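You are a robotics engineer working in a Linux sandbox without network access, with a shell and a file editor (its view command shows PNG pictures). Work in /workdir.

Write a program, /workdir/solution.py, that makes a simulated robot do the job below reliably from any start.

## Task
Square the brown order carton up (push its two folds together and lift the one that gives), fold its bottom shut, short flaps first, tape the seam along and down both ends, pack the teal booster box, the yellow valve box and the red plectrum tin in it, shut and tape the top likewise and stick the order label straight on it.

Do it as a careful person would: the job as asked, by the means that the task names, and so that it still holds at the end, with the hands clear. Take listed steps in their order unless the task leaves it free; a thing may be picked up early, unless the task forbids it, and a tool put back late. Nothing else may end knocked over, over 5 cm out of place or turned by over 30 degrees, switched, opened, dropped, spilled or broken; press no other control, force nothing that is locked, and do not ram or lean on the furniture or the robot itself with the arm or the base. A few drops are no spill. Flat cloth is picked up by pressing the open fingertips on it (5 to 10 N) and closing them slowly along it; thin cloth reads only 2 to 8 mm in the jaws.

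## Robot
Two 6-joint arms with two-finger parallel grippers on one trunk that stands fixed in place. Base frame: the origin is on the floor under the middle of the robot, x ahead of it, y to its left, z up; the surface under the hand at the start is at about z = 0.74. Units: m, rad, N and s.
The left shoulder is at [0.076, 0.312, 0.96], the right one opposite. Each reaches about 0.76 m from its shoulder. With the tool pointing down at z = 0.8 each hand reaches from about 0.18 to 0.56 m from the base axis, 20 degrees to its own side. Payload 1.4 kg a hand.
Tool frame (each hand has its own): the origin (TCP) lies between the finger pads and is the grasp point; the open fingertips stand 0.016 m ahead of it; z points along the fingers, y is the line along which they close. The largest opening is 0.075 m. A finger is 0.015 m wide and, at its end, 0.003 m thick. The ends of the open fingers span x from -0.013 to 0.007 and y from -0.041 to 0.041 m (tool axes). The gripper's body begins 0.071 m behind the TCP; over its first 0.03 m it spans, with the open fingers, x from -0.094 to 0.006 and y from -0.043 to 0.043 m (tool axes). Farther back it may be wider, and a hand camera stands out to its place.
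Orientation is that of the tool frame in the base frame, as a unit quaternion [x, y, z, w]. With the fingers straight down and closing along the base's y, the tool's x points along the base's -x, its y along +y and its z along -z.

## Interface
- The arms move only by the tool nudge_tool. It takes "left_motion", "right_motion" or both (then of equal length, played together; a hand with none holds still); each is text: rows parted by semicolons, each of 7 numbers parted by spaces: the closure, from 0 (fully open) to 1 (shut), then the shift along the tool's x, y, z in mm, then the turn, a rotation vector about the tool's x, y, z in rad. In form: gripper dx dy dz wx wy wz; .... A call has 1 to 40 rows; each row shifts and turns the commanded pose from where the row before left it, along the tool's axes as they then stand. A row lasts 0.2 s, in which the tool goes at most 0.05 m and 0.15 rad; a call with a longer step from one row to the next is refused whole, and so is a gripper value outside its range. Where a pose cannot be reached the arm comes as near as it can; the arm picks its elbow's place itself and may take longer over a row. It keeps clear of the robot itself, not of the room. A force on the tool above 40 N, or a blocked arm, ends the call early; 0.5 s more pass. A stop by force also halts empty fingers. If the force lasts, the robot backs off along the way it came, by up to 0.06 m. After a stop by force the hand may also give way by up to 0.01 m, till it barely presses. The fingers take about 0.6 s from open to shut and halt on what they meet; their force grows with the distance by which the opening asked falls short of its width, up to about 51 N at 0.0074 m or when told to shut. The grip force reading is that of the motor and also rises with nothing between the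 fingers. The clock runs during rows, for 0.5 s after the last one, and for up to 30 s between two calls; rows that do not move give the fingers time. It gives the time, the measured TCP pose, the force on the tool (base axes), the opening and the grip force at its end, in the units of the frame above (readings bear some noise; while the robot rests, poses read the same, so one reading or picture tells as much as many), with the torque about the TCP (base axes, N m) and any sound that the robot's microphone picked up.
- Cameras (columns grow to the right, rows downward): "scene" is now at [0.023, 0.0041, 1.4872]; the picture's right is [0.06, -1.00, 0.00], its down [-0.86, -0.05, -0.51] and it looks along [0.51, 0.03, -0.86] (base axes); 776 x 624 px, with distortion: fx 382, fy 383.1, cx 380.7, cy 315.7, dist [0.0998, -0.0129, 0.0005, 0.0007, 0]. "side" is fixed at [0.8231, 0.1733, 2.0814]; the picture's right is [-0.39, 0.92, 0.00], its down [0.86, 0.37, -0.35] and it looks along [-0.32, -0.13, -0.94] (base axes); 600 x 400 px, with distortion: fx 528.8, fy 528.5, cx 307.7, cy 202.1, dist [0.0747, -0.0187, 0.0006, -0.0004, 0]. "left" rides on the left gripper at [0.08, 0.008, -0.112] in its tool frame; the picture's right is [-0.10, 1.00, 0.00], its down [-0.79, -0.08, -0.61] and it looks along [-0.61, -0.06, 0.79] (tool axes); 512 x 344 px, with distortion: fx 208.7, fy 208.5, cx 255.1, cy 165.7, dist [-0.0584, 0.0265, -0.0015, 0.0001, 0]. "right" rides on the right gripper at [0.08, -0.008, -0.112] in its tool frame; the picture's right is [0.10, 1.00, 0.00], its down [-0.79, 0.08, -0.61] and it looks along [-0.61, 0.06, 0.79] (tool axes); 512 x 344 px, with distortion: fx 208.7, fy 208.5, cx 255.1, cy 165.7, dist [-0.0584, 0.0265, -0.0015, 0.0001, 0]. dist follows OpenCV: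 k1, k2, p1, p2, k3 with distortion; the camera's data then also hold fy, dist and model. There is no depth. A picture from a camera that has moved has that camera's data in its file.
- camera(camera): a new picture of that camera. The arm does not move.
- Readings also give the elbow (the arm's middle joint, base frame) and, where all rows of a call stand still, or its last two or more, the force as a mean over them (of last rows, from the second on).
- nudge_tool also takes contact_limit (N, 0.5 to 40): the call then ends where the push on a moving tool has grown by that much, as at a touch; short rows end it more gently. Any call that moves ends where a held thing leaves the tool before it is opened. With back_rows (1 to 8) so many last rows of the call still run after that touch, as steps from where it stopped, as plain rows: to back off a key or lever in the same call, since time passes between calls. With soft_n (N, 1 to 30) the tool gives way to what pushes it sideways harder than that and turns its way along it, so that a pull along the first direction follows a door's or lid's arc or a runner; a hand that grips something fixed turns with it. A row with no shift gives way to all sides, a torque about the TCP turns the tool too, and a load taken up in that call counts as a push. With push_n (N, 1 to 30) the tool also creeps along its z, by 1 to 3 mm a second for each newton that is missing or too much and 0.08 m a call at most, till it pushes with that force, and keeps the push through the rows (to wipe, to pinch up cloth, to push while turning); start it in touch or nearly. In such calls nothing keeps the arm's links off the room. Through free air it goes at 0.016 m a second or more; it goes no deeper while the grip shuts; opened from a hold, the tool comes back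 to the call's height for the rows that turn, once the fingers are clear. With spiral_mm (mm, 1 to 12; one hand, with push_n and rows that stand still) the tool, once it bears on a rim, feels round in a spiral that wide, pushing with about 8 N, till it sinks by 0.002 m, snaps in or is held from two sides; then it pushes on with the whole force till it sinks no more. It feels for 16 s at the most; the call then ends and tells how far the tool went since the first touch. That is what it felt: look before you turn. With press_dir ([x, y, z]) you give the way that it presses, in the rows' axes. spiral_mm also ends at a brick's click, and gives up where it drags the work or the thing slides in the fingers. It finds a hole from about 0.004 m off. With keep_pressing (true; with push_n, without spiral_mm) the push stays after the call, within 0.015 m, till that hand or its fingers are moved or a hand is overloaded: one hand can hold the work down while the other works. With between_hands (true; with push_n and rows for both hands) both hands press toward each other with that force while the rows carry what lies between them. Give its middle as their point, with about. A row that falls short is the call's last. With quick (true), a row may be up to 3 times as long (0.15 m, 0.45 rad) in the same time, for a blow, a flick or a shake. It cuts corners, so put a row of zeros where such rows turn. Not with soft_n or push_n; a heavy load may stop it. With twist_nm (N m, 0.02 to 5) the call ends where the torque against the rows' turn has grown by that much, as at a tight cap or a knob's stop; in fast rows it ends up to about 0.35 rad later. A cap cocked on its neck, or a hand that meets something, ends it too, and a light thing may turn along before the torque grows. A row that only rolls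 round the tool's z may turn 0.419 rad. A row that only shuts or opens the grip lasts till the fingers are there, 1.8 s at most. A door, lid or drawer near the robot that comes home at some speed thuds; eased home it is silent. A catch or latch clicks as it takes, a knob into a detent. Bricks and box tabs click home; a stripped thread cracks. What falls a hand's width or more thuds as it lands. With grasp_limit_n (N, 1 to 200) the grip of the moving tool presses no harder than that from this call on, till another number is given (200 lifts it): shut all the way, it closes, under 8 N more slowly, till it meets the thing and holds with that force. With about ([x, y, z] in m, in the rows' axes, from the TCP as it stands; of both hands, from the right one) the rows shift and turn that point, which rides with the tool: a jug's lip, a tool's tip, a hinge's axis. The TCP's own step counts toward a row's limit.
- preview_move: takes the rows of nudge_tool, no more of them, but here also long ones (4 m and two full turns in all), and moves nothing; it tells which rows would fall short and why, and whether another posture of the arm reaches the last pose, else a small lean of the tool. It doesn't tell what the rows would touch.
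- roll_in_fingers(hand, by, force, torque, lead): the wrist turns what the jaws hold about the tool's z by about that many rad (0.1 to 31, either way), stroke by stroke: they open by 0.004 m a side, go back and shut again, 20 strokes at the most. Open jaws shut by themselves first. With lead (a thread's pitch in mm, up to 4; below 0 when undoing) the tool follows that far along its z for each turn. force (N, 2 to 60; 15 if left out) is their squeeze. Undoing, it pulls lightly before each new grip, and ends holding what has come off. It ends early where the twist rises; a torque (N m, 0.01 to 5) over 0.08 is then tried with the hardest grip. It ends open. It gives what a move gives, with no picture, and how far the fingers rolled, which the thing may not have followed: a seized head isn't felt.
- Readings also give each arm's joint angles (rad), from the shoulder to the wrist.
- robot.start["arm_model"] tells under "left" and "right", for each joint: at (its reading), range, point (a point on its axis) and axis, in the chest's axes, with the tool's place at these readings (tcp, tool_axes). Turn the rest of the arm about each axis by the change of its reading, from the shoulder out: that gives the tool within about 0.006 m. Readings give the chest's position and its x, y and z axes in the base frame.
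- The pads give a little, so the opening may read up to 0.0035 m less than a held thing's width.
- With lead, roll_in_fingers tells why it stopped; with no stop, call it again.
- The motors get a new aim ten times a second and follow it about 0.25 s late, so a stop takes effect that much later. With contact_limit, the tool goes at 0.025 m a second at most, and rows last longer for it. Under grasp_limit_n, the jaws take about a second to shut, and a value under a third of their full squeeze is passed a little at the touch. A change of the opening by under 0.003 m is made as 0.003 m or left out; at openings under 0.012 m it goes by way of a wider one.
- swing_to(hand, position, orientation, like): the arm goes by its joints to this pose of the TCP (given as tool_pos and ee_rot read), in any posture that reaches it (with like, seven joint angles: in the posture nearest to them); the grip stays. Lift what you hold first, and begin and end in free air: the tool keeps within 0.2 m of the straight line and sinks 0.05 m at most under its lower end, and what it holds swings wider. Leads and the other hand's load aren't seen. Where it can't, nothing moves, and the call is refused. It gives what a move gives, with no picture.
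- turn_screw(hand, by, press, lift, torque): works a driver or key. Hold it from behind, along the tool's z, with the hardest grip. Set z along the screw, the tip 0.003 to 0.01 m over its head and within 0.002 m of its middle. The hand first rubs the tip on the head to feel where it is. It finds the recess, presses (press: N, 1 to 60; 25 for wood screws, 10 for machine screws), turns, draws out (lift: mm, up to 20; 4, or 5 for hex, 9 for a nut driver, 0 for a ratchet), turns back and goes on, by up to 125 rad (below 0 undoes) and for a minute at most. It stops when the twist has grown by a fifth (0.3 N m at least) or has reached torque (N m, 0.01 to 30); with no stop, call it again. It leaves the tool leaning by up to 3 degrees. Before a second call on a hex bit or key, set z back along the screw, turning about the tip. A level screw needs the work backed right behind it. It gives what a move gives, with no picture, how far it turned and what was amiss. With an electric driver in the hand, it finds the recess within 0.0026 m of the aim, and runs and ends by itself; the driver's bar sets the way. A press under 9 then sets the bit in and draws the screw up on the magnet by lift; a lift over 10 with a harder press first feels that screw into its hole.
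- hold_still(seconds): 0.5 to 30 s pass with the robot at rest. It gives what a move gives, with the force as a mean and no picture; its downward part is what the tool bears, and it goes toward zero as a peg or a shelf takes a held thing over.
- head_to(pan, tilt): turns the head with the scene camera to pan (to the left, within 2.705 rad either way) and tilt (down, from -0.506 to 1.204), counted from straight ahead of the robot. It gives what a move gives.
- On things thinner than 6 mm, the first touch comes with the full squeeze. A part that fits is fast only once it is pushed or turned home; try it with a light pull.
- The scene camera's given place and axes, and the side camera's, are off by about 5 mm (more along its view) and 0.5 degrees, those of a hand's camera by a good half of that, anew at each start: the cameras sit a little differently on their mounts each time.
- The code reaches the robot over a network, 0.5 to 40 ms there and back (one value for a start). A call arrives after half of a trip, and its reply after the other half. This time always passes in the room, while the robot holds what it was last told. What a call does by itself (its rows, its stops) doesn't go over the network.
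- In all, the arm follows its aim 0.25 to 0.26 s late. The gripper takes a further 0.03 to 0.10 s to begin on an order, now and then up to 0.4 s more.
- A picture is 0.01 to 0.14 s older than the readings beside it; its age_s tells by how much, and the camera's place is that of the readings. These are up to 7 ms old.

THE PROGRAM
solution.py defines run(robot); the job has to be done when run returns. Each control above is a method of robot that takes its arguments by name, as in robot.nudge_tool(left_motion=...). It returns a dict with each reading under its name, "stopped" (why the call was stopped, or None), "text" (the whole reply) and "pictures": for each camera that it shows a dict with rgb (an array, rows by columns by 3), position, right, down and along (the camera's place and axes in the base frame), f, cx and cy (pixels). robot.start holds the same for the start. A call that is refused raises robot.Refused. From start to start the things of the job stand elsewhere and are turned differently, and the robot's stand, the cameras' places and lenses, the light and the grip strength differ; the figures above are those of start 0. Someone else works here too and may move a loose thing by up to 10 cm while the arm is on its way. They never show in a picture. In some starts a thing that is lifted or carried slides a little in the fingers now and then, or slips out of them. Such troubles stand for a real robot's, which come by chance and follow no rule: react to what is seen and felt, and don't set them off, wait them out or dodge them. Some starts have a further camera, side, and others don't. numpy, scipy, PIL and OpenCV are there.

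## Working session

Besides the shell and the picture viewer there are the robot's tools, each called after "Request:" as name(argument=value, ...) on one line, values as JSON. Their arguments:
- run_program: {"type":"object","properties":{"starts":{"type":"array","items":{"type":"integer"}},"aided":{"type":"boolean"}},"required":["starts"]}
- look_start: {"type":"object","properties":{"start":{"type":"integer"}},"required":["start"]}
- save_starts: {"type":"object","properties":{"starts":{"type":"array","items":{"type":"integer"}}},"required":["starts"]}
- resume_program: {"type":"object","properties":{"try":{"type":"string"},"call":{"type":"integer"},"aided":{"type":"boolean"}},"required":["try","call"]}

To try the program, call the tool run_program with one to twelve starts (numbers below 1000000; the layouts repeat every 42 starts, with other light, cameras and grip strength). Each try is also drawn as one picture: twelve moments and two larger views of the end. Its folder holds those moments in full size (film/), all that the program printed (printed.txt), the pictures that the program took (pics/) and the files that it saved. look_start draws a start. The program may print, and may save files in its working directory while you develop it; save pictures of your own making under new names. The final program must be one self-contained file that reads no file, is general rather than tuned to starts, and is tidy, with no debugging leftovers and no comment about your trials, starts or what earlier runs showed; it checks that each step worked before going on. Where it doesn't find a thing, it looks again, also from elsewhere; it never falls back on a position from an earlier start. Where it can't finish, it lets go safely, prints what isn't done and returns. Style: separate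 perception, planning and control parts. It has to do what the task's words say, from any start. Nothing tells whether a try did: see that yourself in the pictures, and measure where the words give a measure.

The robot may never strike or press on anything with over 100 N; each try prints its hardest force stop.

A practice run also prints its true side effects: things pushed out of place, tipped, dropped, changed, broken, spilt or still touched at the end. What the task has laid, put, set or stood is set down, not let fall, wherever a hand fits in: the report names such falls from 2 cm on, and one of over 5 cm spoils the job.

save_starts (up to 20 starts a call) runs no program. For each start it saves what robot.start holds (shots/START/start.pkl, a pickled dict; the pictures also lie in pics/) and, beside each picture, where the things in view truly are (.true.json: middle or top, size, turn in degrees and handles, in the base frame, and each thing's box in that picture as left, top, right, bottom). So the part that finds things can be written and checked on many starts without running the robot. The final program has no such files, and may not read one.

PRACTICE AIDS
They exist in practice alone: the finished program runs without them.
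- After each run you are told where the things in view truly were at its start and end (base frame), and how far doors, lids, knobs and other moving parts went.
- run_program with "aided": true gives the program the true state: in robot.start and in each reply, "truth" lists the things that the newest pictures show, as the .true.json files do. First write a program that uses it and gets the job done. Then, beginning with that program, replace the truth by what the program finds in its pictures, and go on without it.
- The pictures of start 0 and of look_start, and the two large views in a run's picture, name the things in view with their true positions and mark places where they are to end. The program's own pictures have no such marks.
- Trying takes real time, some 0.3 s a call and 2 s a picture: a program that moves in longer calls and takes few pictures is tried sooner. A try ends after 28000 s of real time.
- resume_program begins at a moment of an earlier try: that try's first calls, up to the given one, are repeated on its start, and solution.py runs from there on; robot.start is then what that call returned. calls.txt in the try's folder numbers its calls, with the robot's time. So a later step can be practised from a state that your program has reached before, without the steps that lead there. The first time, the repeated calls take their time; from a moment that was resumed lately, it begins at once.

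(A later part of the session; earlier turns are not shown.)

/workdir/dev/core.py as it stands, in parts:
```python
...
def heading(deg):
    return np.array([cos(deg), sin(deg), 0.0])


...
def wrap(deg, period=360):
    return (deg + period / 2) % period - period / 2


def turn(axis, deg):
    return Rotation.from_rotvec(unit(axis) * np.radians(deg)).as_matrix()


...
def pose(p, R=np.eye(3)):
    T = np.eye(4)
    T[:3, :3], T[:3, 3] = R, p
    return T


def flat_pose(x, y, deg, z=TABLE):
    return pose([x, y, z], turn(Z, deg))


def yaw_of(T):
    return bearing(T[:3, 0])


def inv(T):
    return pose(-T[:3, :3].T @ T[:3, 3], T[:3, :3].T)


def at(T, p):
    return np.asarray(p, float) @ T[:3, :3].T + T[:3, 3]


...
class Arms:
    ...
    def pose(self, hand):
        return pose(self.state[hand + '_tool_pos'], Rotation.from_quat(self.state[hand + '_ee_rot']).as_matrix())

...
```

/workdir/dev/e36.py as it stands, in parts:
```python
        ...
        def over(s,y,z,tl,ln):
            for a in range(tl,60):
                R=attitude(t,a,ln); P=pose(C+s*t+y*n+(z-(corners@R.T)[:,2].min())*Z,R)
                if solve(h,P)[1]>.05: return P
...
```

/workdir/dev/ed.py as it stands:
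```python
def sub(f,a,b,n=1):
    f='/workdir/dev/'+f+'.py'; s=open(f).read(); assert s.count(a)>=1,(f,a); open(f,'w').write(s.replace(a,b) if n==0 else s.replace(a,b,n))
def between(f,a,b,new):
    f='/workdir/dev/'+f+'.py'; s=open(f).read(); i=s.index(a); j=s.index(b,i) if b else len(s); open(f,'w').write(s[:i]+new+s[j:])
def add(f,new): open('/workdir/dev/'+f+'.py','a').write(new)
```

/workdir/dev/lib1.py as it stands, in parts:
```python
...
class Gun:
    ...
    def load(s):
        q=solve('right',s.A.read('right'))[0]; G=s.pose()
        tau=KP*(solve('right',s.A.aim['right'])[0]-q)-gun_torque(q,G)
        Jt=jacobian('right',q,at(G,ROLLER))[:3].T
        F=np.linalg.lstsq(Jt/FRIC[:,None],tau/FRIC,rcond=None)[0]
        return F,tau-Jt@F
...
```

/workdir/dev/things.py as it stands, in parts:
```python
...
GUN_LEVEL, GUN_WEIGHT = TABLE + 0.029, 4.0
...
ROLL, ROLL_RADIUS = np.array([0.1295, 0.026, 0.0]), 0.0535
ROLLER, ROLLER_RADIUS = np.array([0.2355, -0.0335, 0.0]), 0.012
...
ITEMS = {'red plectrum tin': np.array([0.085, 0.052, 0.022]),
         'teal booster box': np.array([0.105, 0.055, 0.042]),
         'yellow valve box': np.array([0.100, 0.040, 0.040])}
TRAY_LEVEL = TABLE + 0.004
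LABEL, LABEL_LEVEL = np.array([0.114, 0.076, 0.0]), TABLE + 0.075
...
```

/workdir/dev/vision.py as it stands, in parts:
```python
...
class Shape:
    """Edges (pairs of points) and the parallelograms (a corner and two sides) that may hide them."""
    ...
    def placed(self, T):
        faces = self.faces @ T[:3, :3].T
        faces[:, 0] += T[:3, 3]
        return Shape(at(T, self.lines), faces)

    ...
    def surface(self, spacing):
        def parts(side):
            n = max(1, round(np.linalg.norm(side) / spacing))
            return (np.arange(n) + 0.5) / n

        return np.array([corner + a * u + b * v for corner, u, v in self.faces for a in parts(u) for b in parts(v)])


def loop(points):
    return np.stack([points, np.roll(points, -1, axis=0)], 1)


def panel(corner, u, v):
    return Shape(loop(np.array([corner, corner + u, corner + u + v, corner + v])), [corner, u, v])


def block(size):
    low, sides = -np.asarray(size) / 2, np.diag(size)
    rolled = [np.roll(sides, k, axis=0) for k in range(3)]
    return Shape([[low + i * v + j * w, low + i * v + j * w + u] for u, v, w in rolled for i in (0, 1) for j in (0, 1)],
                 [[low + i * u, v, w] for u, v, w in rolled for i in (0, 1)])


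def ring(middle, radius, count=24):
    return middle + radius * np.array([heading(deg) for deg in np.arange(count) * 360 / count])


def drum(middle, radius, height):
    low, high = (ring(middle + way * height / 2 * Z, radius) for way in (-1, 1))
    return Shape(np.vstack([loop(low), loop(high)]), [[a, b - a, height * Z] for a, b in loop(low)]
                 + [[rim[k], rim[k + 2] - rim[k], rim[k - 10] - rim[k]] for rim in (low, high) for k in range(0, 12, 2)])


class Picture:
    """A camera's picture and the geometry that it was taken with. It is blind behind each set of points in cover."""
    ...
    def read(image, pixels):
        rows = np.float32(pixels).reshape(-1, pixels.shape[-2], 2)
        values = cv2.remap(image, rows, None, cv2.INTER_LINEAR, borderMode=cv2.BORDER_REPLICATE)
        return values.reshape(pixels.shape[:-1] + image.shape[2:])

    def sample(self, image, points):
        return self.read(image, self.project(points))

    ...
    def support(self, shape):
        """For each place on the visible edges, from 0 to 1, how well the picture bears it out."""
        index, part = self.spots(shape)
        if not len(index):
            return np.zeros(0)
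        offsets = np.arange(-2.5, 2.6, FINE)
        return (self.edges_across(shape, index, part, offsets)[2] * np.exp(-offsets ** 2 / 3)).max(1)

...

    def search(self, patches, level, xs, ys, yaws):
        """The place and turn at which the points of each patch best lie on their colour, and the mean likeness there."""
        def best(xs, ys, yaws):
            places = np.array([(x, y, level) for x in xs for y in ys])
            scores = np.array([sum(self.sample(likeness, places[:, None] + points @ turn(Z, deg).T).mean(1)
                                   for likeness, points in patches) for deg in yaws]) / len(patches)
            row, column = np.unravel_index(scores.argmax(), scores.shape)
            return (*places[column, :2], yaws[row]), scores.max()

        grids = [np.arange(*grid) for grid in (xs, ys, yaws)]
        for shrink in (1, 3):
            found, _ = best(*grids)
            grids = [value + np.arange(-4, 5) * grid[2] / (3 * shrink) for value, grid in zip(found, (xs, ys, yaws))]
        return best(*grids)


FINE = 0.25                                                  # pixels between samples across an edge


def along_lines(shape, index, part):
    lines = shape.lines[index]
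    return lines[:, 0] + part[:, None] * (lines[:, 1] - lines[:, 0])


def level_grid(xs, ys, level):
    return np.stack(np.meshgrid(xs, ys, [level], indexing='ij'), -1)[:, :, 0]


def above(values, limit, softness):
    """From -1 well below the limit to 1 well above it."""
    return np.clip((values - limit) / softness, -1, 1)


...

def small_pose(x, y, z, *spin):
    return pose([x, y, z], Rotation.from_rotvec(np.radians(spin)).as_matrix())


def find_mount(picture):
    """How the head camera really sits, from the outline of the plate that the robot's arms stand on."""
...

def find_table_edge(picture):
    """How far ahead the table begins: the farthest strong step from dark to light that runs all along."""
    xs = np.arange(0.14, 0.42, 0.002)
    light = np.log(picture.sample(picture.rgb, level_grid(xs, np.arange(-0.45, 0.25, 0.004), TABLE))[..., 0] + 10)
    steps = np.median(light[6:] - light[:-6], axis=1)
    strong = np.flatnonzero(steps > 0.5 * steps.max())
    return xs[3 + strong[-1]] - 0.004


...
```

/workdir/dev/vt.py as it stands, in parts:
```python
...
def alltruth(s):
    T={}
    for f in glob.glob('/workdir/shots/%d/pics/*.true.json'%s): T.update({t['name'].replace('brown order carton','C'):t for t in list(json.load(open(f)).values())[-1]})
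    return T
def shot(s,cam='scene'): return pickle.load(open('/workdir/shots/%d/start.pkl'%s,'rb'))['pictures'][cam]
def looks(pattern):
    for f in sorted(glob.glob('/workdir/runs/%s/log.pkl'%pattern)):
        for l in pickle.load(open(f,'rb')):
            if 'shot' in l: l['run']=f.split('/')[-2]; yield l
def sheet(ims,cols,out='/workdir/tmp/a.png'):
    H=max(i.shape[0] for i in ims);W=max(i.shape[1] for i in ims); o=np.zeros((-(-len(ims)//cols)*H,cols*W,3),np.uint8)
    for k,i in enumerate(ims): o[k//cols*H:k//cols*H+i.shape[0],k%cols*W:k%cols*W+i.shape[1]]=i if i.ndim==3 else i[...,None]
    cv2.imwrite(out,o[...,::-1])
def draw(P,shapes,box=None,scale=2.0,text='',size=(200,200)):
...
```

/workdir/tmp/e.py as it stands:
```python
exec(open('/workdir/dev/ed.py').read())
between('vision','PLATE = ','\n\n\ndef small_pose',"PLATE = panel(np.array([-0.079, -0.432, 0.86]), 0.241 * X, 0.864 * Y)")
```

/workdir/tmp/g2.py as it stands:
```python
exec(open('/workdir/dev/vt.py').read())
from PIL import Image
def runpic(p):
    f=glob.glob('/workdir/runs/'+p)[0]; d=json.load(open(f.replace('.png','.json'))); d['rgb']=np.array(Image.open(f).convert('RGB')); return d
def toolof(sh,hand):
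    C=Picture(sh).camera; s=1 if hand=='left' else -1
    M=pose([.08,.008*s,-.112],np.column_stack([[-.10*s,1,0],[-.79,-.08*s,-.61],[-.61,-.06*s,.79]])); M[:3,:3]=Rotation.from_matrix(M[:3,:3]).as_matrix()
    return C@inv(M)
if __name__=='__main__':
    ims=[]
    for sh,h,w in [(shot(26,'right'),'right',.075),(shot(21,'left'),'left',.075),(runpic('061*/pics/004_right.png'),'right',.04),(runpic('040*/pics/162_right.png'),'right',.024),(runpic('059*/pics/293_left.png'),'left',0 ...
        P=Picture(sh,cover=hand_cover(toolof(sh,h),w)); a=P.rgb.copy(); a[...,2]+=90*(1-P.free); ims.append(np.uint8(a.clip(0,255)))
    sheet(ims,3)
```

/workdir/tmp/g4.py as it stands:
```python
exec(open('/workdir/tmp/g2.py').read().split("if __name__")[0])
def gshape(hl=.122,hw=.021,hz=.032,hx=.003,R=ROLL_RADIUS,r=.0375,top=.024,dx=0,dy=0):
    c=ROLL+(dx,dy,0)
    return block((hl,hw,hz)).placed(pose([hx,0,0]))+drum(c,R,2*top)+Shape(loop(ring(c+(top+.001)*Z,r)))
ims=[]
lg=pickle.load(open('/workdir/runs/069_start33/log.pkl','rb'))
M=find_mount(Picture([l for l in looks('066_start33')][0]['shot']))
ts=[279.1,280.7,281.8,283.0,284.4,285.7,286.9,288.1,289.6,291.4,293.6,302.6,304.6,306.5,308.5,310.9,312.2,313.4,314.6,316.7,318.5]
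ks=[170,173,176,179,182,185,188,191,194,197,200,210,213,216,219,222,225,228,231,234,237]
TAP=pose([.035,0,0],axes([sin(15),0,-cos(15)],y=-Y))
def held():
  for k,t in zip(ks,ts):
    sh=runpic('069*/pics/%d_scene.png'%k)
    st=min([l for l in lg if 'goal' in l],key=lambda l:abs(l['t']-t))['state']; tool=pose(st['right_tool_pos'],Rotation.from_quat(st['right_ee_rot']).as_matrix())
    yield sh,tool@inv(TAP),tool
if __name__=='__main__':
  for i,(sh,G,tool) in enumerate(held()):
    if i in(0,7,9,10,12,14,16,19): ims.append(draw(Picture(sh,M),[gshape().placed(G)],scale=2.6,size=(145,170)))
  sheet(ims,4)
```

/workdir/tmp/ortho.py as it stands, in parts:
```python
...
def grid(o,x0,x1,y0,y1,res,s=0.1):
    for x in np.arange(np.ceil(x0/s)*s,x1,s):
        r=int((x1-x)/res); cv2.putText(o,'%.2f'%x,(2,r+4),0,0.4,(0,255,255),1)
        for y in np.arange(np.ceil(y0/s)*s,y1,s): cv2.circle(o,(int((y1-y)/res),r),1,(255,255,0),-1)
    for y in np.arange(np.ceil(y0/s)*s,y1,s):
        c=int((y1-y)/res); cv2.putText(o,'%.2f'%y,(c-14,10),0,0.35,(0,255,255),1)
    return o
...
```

View /workdir/tmp/a.png

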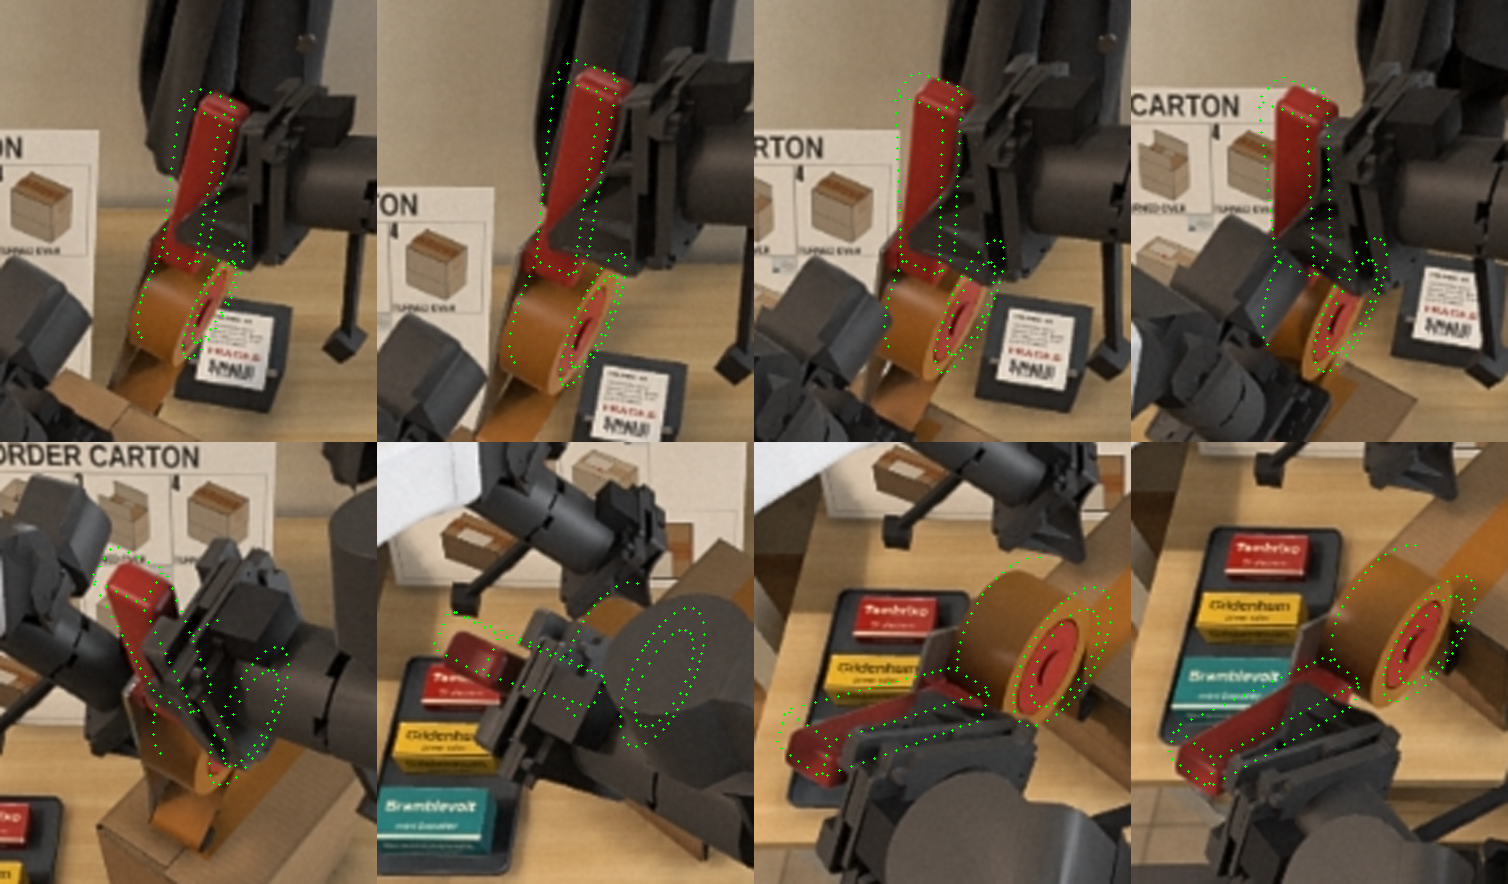

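```bash
cd /workdir; python3 - <<'E'
exec(open('/workdir/dev/ed.py').read())
between('vision','    def search(self','FINE = ','''    def search(self, patches, level, xs, ys, yaws):
        """The place and turn at which the points of each patch best lie on their colour, and the mean likeness there."""
        def best(xs, ys, yaws):
            places = np.array([(x, y, level) for x in xs for y in ys])
            scores = np.array([sum(self.sample(likeness * self.free, places[:, None] + points @ turn(Z, deg).T).mean(1)
                                   for likeness, points in patches) for deg in yaws]) / len(patches)
            row, column = np.unravel_index(scores.argmax(), scores.shape)
            return (*places[column, :2], yaws[row]), scores.max()

        grids = [np.arange(*grid) for grid in (xs, ys, yaws)]
        for shrink in (1, 3):
            found, _ = best(*grids)
            grids = [value + np.arange(-4, 5) * grid[2] / (3 * shrink) for value, grid in zip(found, (xs, ys, yaws))]
        return best(*grids)

    def adjust(self, shape, T, spread, likeness=None, windows=(4, 2.5, 1.5, 1, 0.7)):
        """The pose near this one at which the shape's edges lie on the picture's. The spread is in m and degrees."""
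        return T @ small_pose(*self.fit(lambda *error: shape.placed(T @ small_pose(*error)), np.zeros(6), spread, windows, likeness))

    def colour(self, name):
        """From -1 to 1, how much each pixel looks like this. Print is smoothed over."""
        light, red, yellow = self.soft.transpose(2, 0, 1)
        light = light - np.percentile(light, 70)
        limits = {'red': [(red, 0.6, 0.15), (red - 1.5 * yellow, 0.0, 0.15)], 'teal': [(-red, 0.2, 0.12)],
                  'yellow': [(yellow - 2 * red, 0.3, 0.15), (yellow, 0.75, 0.15)],
                  'orange': [(red, 0.36, 0.06), (yellow, 0.58, 0.08), (2.5 * red - yellow, 0.0, 0.1)],
                  'white': [(light, -0.3, 0.15), (-yellow, -0.27, 0.06)], 'dark': [(-light, 0.45, 0.15), (-yellow, -0.22, 0.06)]}
        likeness = np.float32(np.min([above(*limit) for limit in limits[name]], axis=0))
        return cv2.morphologyEx(likeness, cv2.MORPH_CLOSE, cv2.getStructuringElement(cv2.MORPH_ELLIPSE, (7, 7)))


''')
sub('vision','''def small_pose(x, y, z, *spin):
    return pose([x, y, z], Rotation.from_rotvec(np.radians(spin)).as_matrix())


''','')
sub('vision','''def along_lines(''','''def small_pose(x, y, z, *spin):
    return pose([x, y, z], Rotation.from_rotvec(np.radians(spin)).as_matrix())


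def along_lines(''')
sub('vision','''def find_table_edge(''','''GUN = (block((0.122, 0.021, 0.032)).placed(pose(0.003 * X)) + drum(ROLL, ROLL_RADIUS, 0.048) + Shape(loop(ring(ROLL + 0.025 * Z, 0.0375)))
       + drum(ROLLER, ROLLER_RADIUS, 0.048))
GUN_TOPS = (('red', level_grid(np.arange(-0.05, 0.06, 0.01), (-0.006, 0.006), 0.016).reshape(-1, 3)),
            ('red', np.vstack([ring(ROLL + 0.025 * Z, radius, 12) for radius in (0.012, 0.03)])), ('orange', ring(ROLL + 0.024 * Z, 0.046)))
LABEL_SHAPE = panel(-LABEL / 2, LABEL * X, LABEL * Y)
LABEL_TOPS = (('white', LABEL_SHAPE.surface(0.01)),
              ('dark', np.array([[x, y, -0.002] for x in np.arange(-0.02, 0.07, 0.01) for y in (-0.045, 0.045)]
                                + [[0.066, y, -0.002] for y in np.arange(-0.04, 0.041, 0.01)])))
ANYWHERE = ((0.2, 0.85, 0.012), (-0.6, 0.5, 0.012))


def around(T, distance=0.03, angle=15):
    """Search ranges round a pose."""
    return *[(v - distance, v + distance + 0.001, distance / 5) for v in T[:2, 3]], (yaw_of(T) - angle, yaw_of(T) + angle + 1, angle / 3)


def find_by_colours(picture, tops, level, ranges):
    """The pose in which the coloured tops of a thing best match the picture, and how well they do."""
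    found, score = picture.search([(picture.colour(name), points) for name, points in tops], level, *ranges)
    return flat_pose(*found, level), score


def find_table_edge(''')
E
cat > tmp/g5.py <<'E'
exec(open('/workdir/tmp/g4.py').read().split("if __name__")[0])
tr=[l for l in open('/workdir/runs/069_start33/printed.txt') if ' true [' in l]
for i,(sh,G,tool) in enumerate(held()):
    if i>10: break
    nums=re.findall(r'\[([^\]]*)\]',tr[i]); rd=np.array(nums[0].split(),float); t=np.array(nums[3].split(),float)
    P=Picture(sh,M); lk=np.maximum(P.colour('red'),P.colour('orange'))
    F=np.array([heading(146),heading(236),Z]); out=[]
    for like in (None,lk):
        G2=P.adjust(GUN,G,(.008,.008,.008,3,3,3),like,(6,4,2.5,1.5,1,.7)); out+=[(F@(at(G2,ROLLER)-at(G,ROLLER))*1000).round(),P.support(GUN.placed(G2)).mean().round(2)]
    print(i,'true',t-rd,*out); ims.append(draw(P,[GUN.placed(G2)],scale=2.6,size=(145,170)))
ims.append(np.uint8((lk[150:350,350:550]+1)*127))
sheet(ims,4)
E
python3 tmp/g5.py
```

```text
Traceback (most recent call last):
  File "/workdir/tmp/g5.py", line 1, in <module>
    exec(open('/workdir/tmp/g4.py').read().split("if __name__")[0])
    ~~~~^^^^^^^^^^^^^^^^^^^^^^^^^^^^^^^^^^^^^^^^^^^^^^^^^^^^^^^^^^^
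  File "<string>", line 1
    exec(open('/workdir/tmp/g2.py').read().split("
                                                 ^
SyntaxError: unterminated string literal (detected at line 1)
```

View /workdir/tmp/a.png

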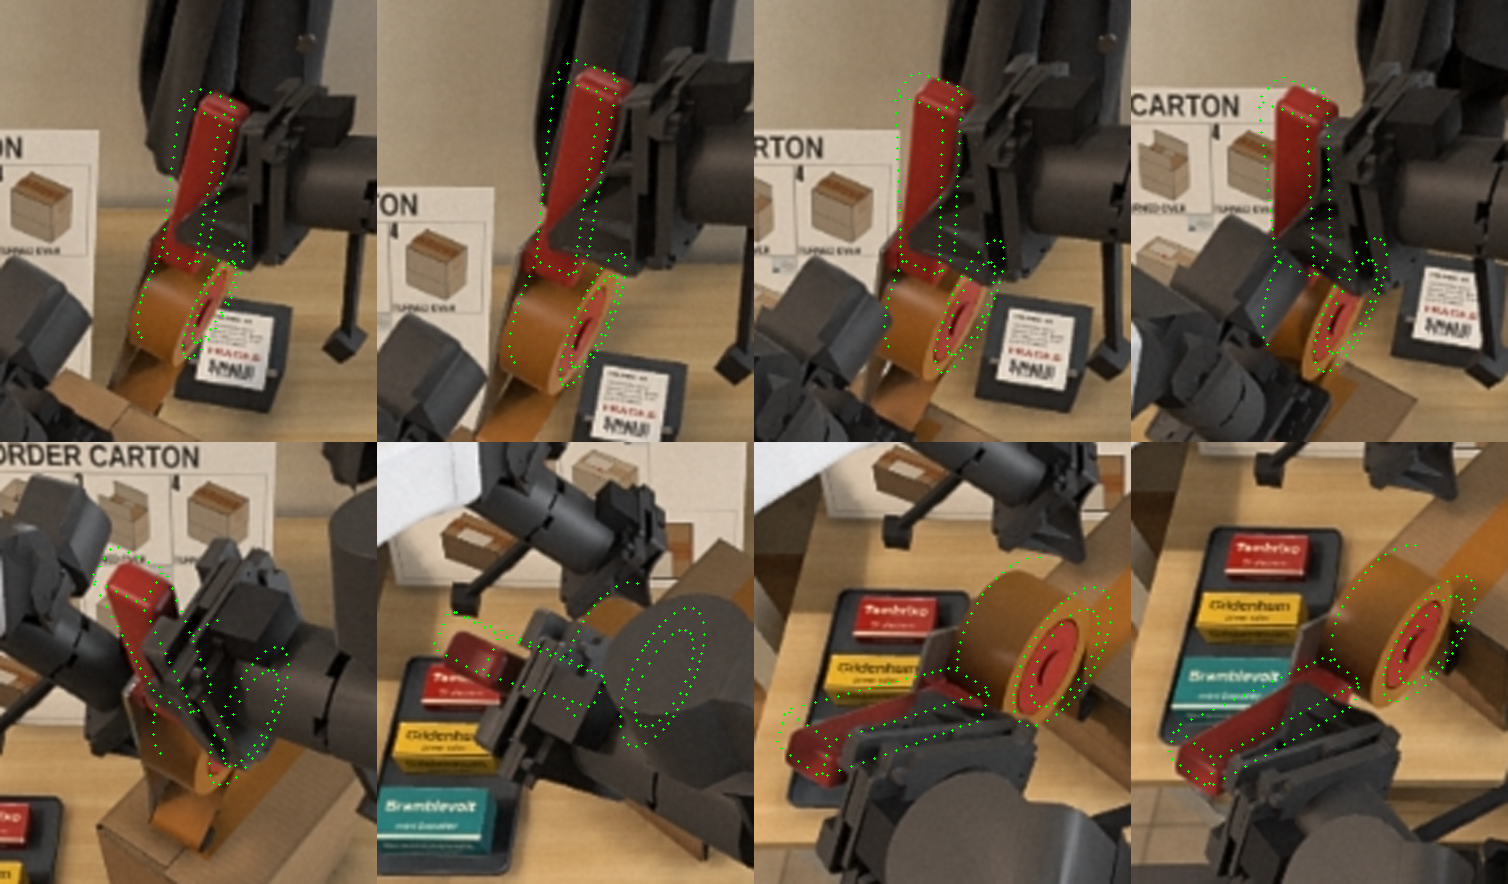

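```bash
cd /workdir; cat >> dev/vt.py <<'E'
from PIL import Image
def runpic(p):
    f=glob.glob('/workdir/runs/'+p)[0]; d=json.load(open(f.replace('.png','.json'))); d['rgb']=np.array(Image.open(f).convert('RGB')); return d
def toolof(sh,hand):
    C=Picture(sh).camera; s=1 if hand=='left' else -1
    M=pose([.08,.008*s,-.112],np.column_stack([[-.10*s,1,0],[-.79,-.08*s,-.61],[-.61,-.06*s,.79]])); M[:3,:3]=Rotation.from_matrix(M[:3,:3]).as_matrix()
    return C@inv(M)
E
(echo "exec(open('/workdir/dev/vt.py').read())"; sed -n '5,15p' tmp/g4.py; sed -n '2,$p' tmp/g5.py) > tmp/g6.py; python3 tmp/g6.py
```

```text
0 true [ 19. -12.   4.] [ 19. -11.   3.] 0.63 [ 16. -11.   3.] 0.62
1 true [ 12. -12.   1.] [  7. -12.  -1.] 0.62 [  7. -12.   1.] 0.61
2 true [ 10. -11.   1.] [11. -8.  2.] 0.59 [  6. -11.   1.] 0.6
3 true [ 10. -10.   1.] [13. -8.  3.] 0.66 [  6. -12.   2.] 0.63
4 true [ 10. -12.   1.] [  3. -11.   3.] 0.72 [  5. -12.   2.] 0.71
5 true [ 17. -12.   3.] [ 11. -11.   4.] 0.72 [  9. -12.   6.] 0.7
6 true [ 18. -12.   2.] [ 19. -10.   2.] 0.71 [ 18. -11.   4.] 0.7
7 true [ 17. -14.   1.] [ 18. -12.   1.] 0.73 [ 16. -13.   3.] 0.7
8 true [ 17. -13.   2.] [ 14. -12.   0.] 0.74 [ 14. -13.   1.] 0.72
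9 true [ 17. -15.   1.] [ 16. -12.  -2.] 0.66 [ -7. -13.  -4.] 0.62
10 true [ 18. -16.   0.] [  6. -27. -10.] 0.67 [ 12. -16.  -5.] 0.6
```

```bash
cd /workdir; python3 - <<'E'
exec(open('/workdir/dev/ed.py').read())
sub('vision','''def find_table_edge(''','''def find_gun(picture, ranges, doubt):
    T, score = find_by_colours(picture, GUN_TOPS, GUN_LEVEL, ranges)
    return picture.adjust(GUN, T, doubt, np.maximum(picture.colour('red'), picture.colour('orange'))), score


def find_label(picture, ranges, doubt):
    T, score = find_by_colours(picture, LABEL_TOPS, LABEL_LEVEL, ranges)
    return picture.adjust(LABEL_SHAPE, T, doubt, picture.colour('white')), score


def find_item(picture, name, size, level, ranges, doubt):
    colour = name.split()[0]
    T, score = find_by_colours(picture, [(colour, block(size).surface(0.014))], level + size[2] / 2, ranges)
    return picture.adjust(block(size), T, doubt, picture.colour(colour)), score


def find_table_edge(''')
sub('vision','''ANYWHERE = ''','''ON_THE_TABLE = (0.005, 0.005, 0.0005, 0.1, 0.1, 4)          # doubt about a pose, seen from the head and from a hand
FROM_THE_HAND = (0.006, 0.006, 0.006, 2.5, 2.5, 4)
ANYWHERE = ''')
E
cat > tmp/g7.py <<'E'
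exec(open('/workdir/dev/vt.py').read())
def cases():
    seen=set()
    for l in list(looks('070*'))+list(looks('066*')):
        if l['run'] not in seen: seen.add(l['run']); yield l['run'],l['shot'],alltruth(int(l['run'].split('start')[1]))
    for s in range(44): yield s,shot(s),alltruth(s)
what=sys.argv[1]; ims=[]; E=[]
for name,sh,T in cases():
    P=Picture(sh); P=Picture(sh,find_mount(P)); t0=time.time()
    try:
      if what=='gun':
        if 'red tape gun' not in T: continue
        g=T['red tape gun']; W=flat_pose(*g['handles'][0][:2],g['yaw'],GUN_LEVEL); F,sc=find_gun(P,((.25,.7,.012),(-.6,-.1,.012),(-40,120,10)),ON_THE_TABLE); shp=GUN; per=360
      elif what=='label':
        g=T['order label']; W=flat_pose(*g['centre'][:2],g['yaw']+90,LABEL_LEVEL); F,sc=find_label(P,((.45,.85,.012),(-.45,.05,.012),(-45,46,10)),ON_THE_TABLE); shp=LABEL_SHAPE; per=360
      else:
        n=[k for k in ITEMS if k.startswith(what)][0]; g=T[n]; W=flat_pose(*g['centre'][:2],g['yaw'],g['centre'][2]); F,sc=find_item(P,n,ITEMS[n],TRAY_LEVEL,((.2,.7,.012),(0,.5,.012),(-90,90,15)),ON_THE_TABLE); shp=block(ITEMS[n]); per=180
    except Failed as e: print(name,e); continue
    e=np.array([*(F[:2,3]-W[:2,3])*1000,wrap(yaw_of(F)-yaw_of(W),per),sc,P.support(shp.placed(F)).mean()]); E.append(e)
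    if abs(e[:3]).max()>4 or sc<.6: ims.append(draw(P,[shp.placed(F),shp.placed(W)],scale=2,size=(120,120),text='%s %.0f %.0f %.0f %.2f %.2f'%(name,*e)))
E=np.array(E); g=abs(E[:,:3]).max(1)<4; print(what,g.sum(),len(E),E[g].mean(0),E[g].std(0),E[g].min(0),'bad scores',np.sort(E[~g,3]).round(2),'%.1fs'%(time.time()-t0))
if ims: sheet(ims[:24],6,'/workdir/tmp/%s.png'%what)
E
for w in gun label red teal yellow; do python3 tmp/g7.py $w & [ $w = label -o $w = teal ] && wait; done; wait
```

```text
gun 18 20 [ 0.591  1.43  -0.279  0.867  0.755] [0.96  0.812 0.407 0.323 0.138] [-1.54  -1.103 -1.407 -0.14   0.433] bad scores [0.85 1.  ] 0.0s
label 18 51 [ 0.052  0.559 -0.04   0.896  0.931] [1.403 0.767 0.453 0.108 0.053] [-2.673 -0.365 -1.161  0.622  0.809] bad scores [0.37 0.42 0.44 0.45 0.45 0.46 0.47 0.47 0.48 0.48 0.48 0.49 0.49 0.49 0.49 0.49 0.49 0.5  0.5  0.5  0.51 0.51 0.51 0.51 0.51 0.51 0.52 0.52 0.52 0.52 0.53 0.53 0.93] 0.2s
red 32 51 [-0.305  0.17  -0.644  0.541  0.823] [1.247 1.026 1.359 0.291 0.05 ] [-3.937 -2.784 -3.229 -0.647  0.715] bad scores [-0.72 -0.43 -0.38 -0.3   0.02  0.19  0.38  0.41  0.49  0.5   0.58  0.58  0.58  0.6   0.6   0.63  0.64  0.72  0.83] 0.2s
teal 39 51 [ 0.843  0.889 -0.276  0.906  0.832] [1.509 0.913 1.164 0.175 0.072] [-3.272 -1.154 -3.913  0.345  0.682] bad scores [-0.49 -0.3   0.07  0.42  0.45  0.55  0.85  0.87  0.88  0.91  0.91  0.97] 0.4s
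yellow 43 51 [ 0.678  0.424 -0.595  0.785  0.893] [1.05  0.697 0.796 0.165 0.047] [-1.794 -0.913 -3.37   0.369  0.731] bad scores [-0.52 -0.52 -0.51 -0.5  -0.02  0.14  0.41  0.44] 0.2s
```

```bash
cd /workdir; python3 - <<'E'
import cv2,numpy as np
ims=[cv2.imread('tmp/%s.png'%w) for w in ('red','teal')]
cv2.imwrite('tmp/a.png',np.vstack([i[:720] for i in ims]))
ims=[cv2.imread('tmp/%s.png'%w) for w in ('gun','label','yellow')]
cv2.imwrite('tmp/b.png',np.vstack([i[:480] for i in ims]))
E
```

```text
(no output)
```

View /workdir/tmp/a.png

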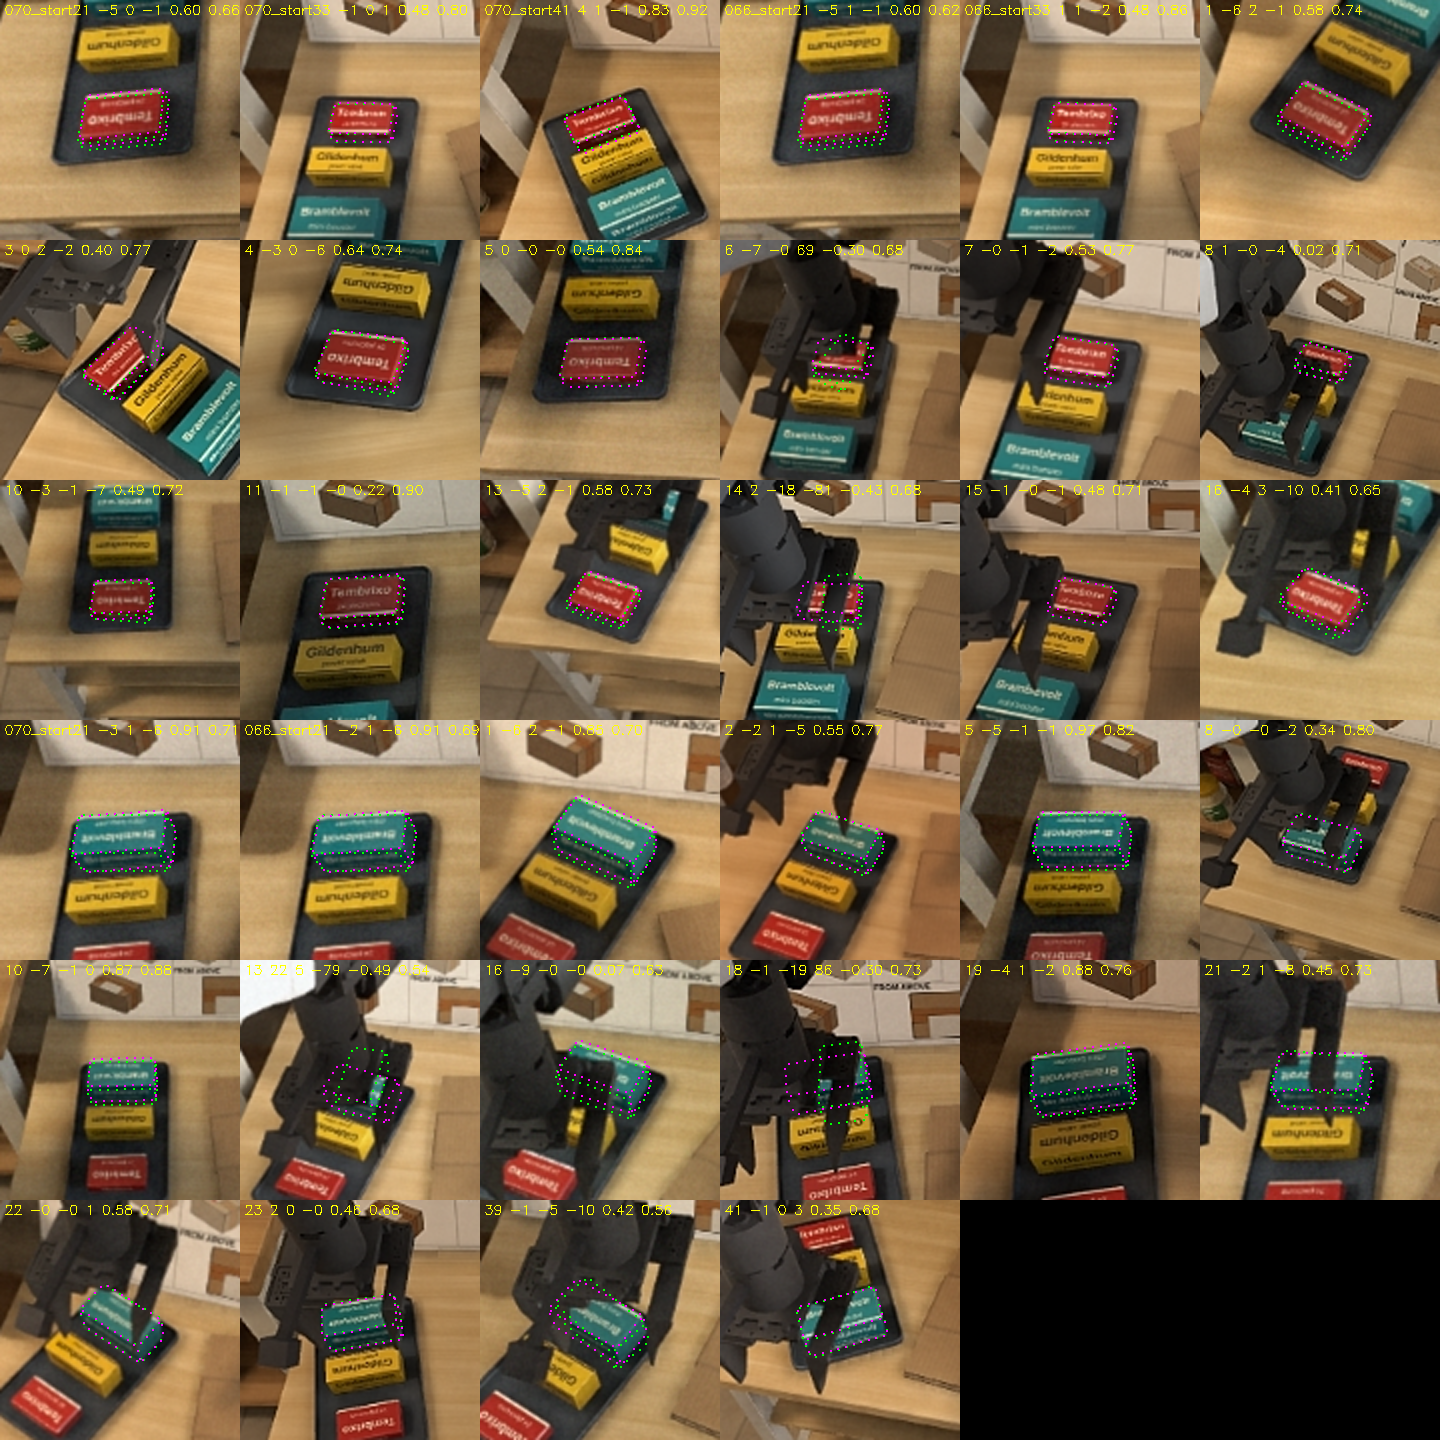

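```bash
cd /workdir; python3 - <<'E'
exec(open('/workdir/dev/ed.py').read())
sub('vision','''    def colour(self, name):
        """From -1 to 1, how much each pixel looks like this. Print is smoothed over."""''','''    def colour(self, *names):
        """From -1 to 1, how much each pixel looks like one of these. Print is smoothed over."""''')
sub('vision','''np.float32(np.min([above(*limit) for limit in limits[name]], axis=0))''','''np.float32(np.max([np.min([above(*limit) for limit in limits[name]], axis=0) for name in names], axis=0))''')
sub('vision',"[(red, 0.6, 0.15), (red - 1.5 * yellow, 0.0, 0.15)]","[(red, 0.48, 0.12), (red - 1.5 * yellow, 0.05, 0.12)]")
sub('vision',"np.maximum(picture.colour('red'), picture.colour('orange'))","picture.colour('red', 'orange')")
sub('vision',"doubt, picture.colour(colour))","doubt, picture.colour(colour, 'white'))")
E
for w in red teal yellow gun; do python3 tmp/g7.py $w & [ $w = teal ] && wait; done; wait;  python3 - <<'E'
import cv2,numpy as np
ims=[cv2.imread('/workdir/tmp/%s.png'%w) for w in ('gun','label','red')]
cv2.imwrite('/workdir/tmp/b.png',np.vstack([i[:k] for i,k in zip(ims,(240,240,480))]))
E
```

```text
red 37 51 [ 0.216  0.063 -0.665  0.744  0.813] [1.359 1.187 1.363 0.257 0.059] [-2.51  -3.336 -3.429 -0.449  0.687] bad scores [-0.62 -0.24 -0.22  0.09  0.49  0.56  0.71  0.76  0.78  0.8   0.87  0.91  0.93  0.97] 0.2s
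teal 43 51 [ 1.405  0.94  -0.112  0.895  0.819] [1.25  0.928 0.967 0.18  0.081] [-1.544 -1.001 -3.382  0.345  0.624] bad scores [-0.49 -0.3   0.07  0.42  0.55  0.87  0.88  0.93] 0.3s
gun 17 20 [ 0.708  1.245 -0.276  0.927  0.774] [0.793 0.741 0.427 0.214 0.118] [-0.797 -0.998 -1.41   0.091  0.519] bad scores [-0.13  0.85  1.  ] 0.0s
yellow 43 51 [ 0.687  0.349 -0.569  0.785  0.894] [1.071 0.884 0.786 0.165 0.046] [-1.813 -3.429 -3.498  0.369  0.748] bad scores [-0.52 -0.52 -0.51 -0.5  -0.02  0.14  0.41  0.44] 0.3s
```

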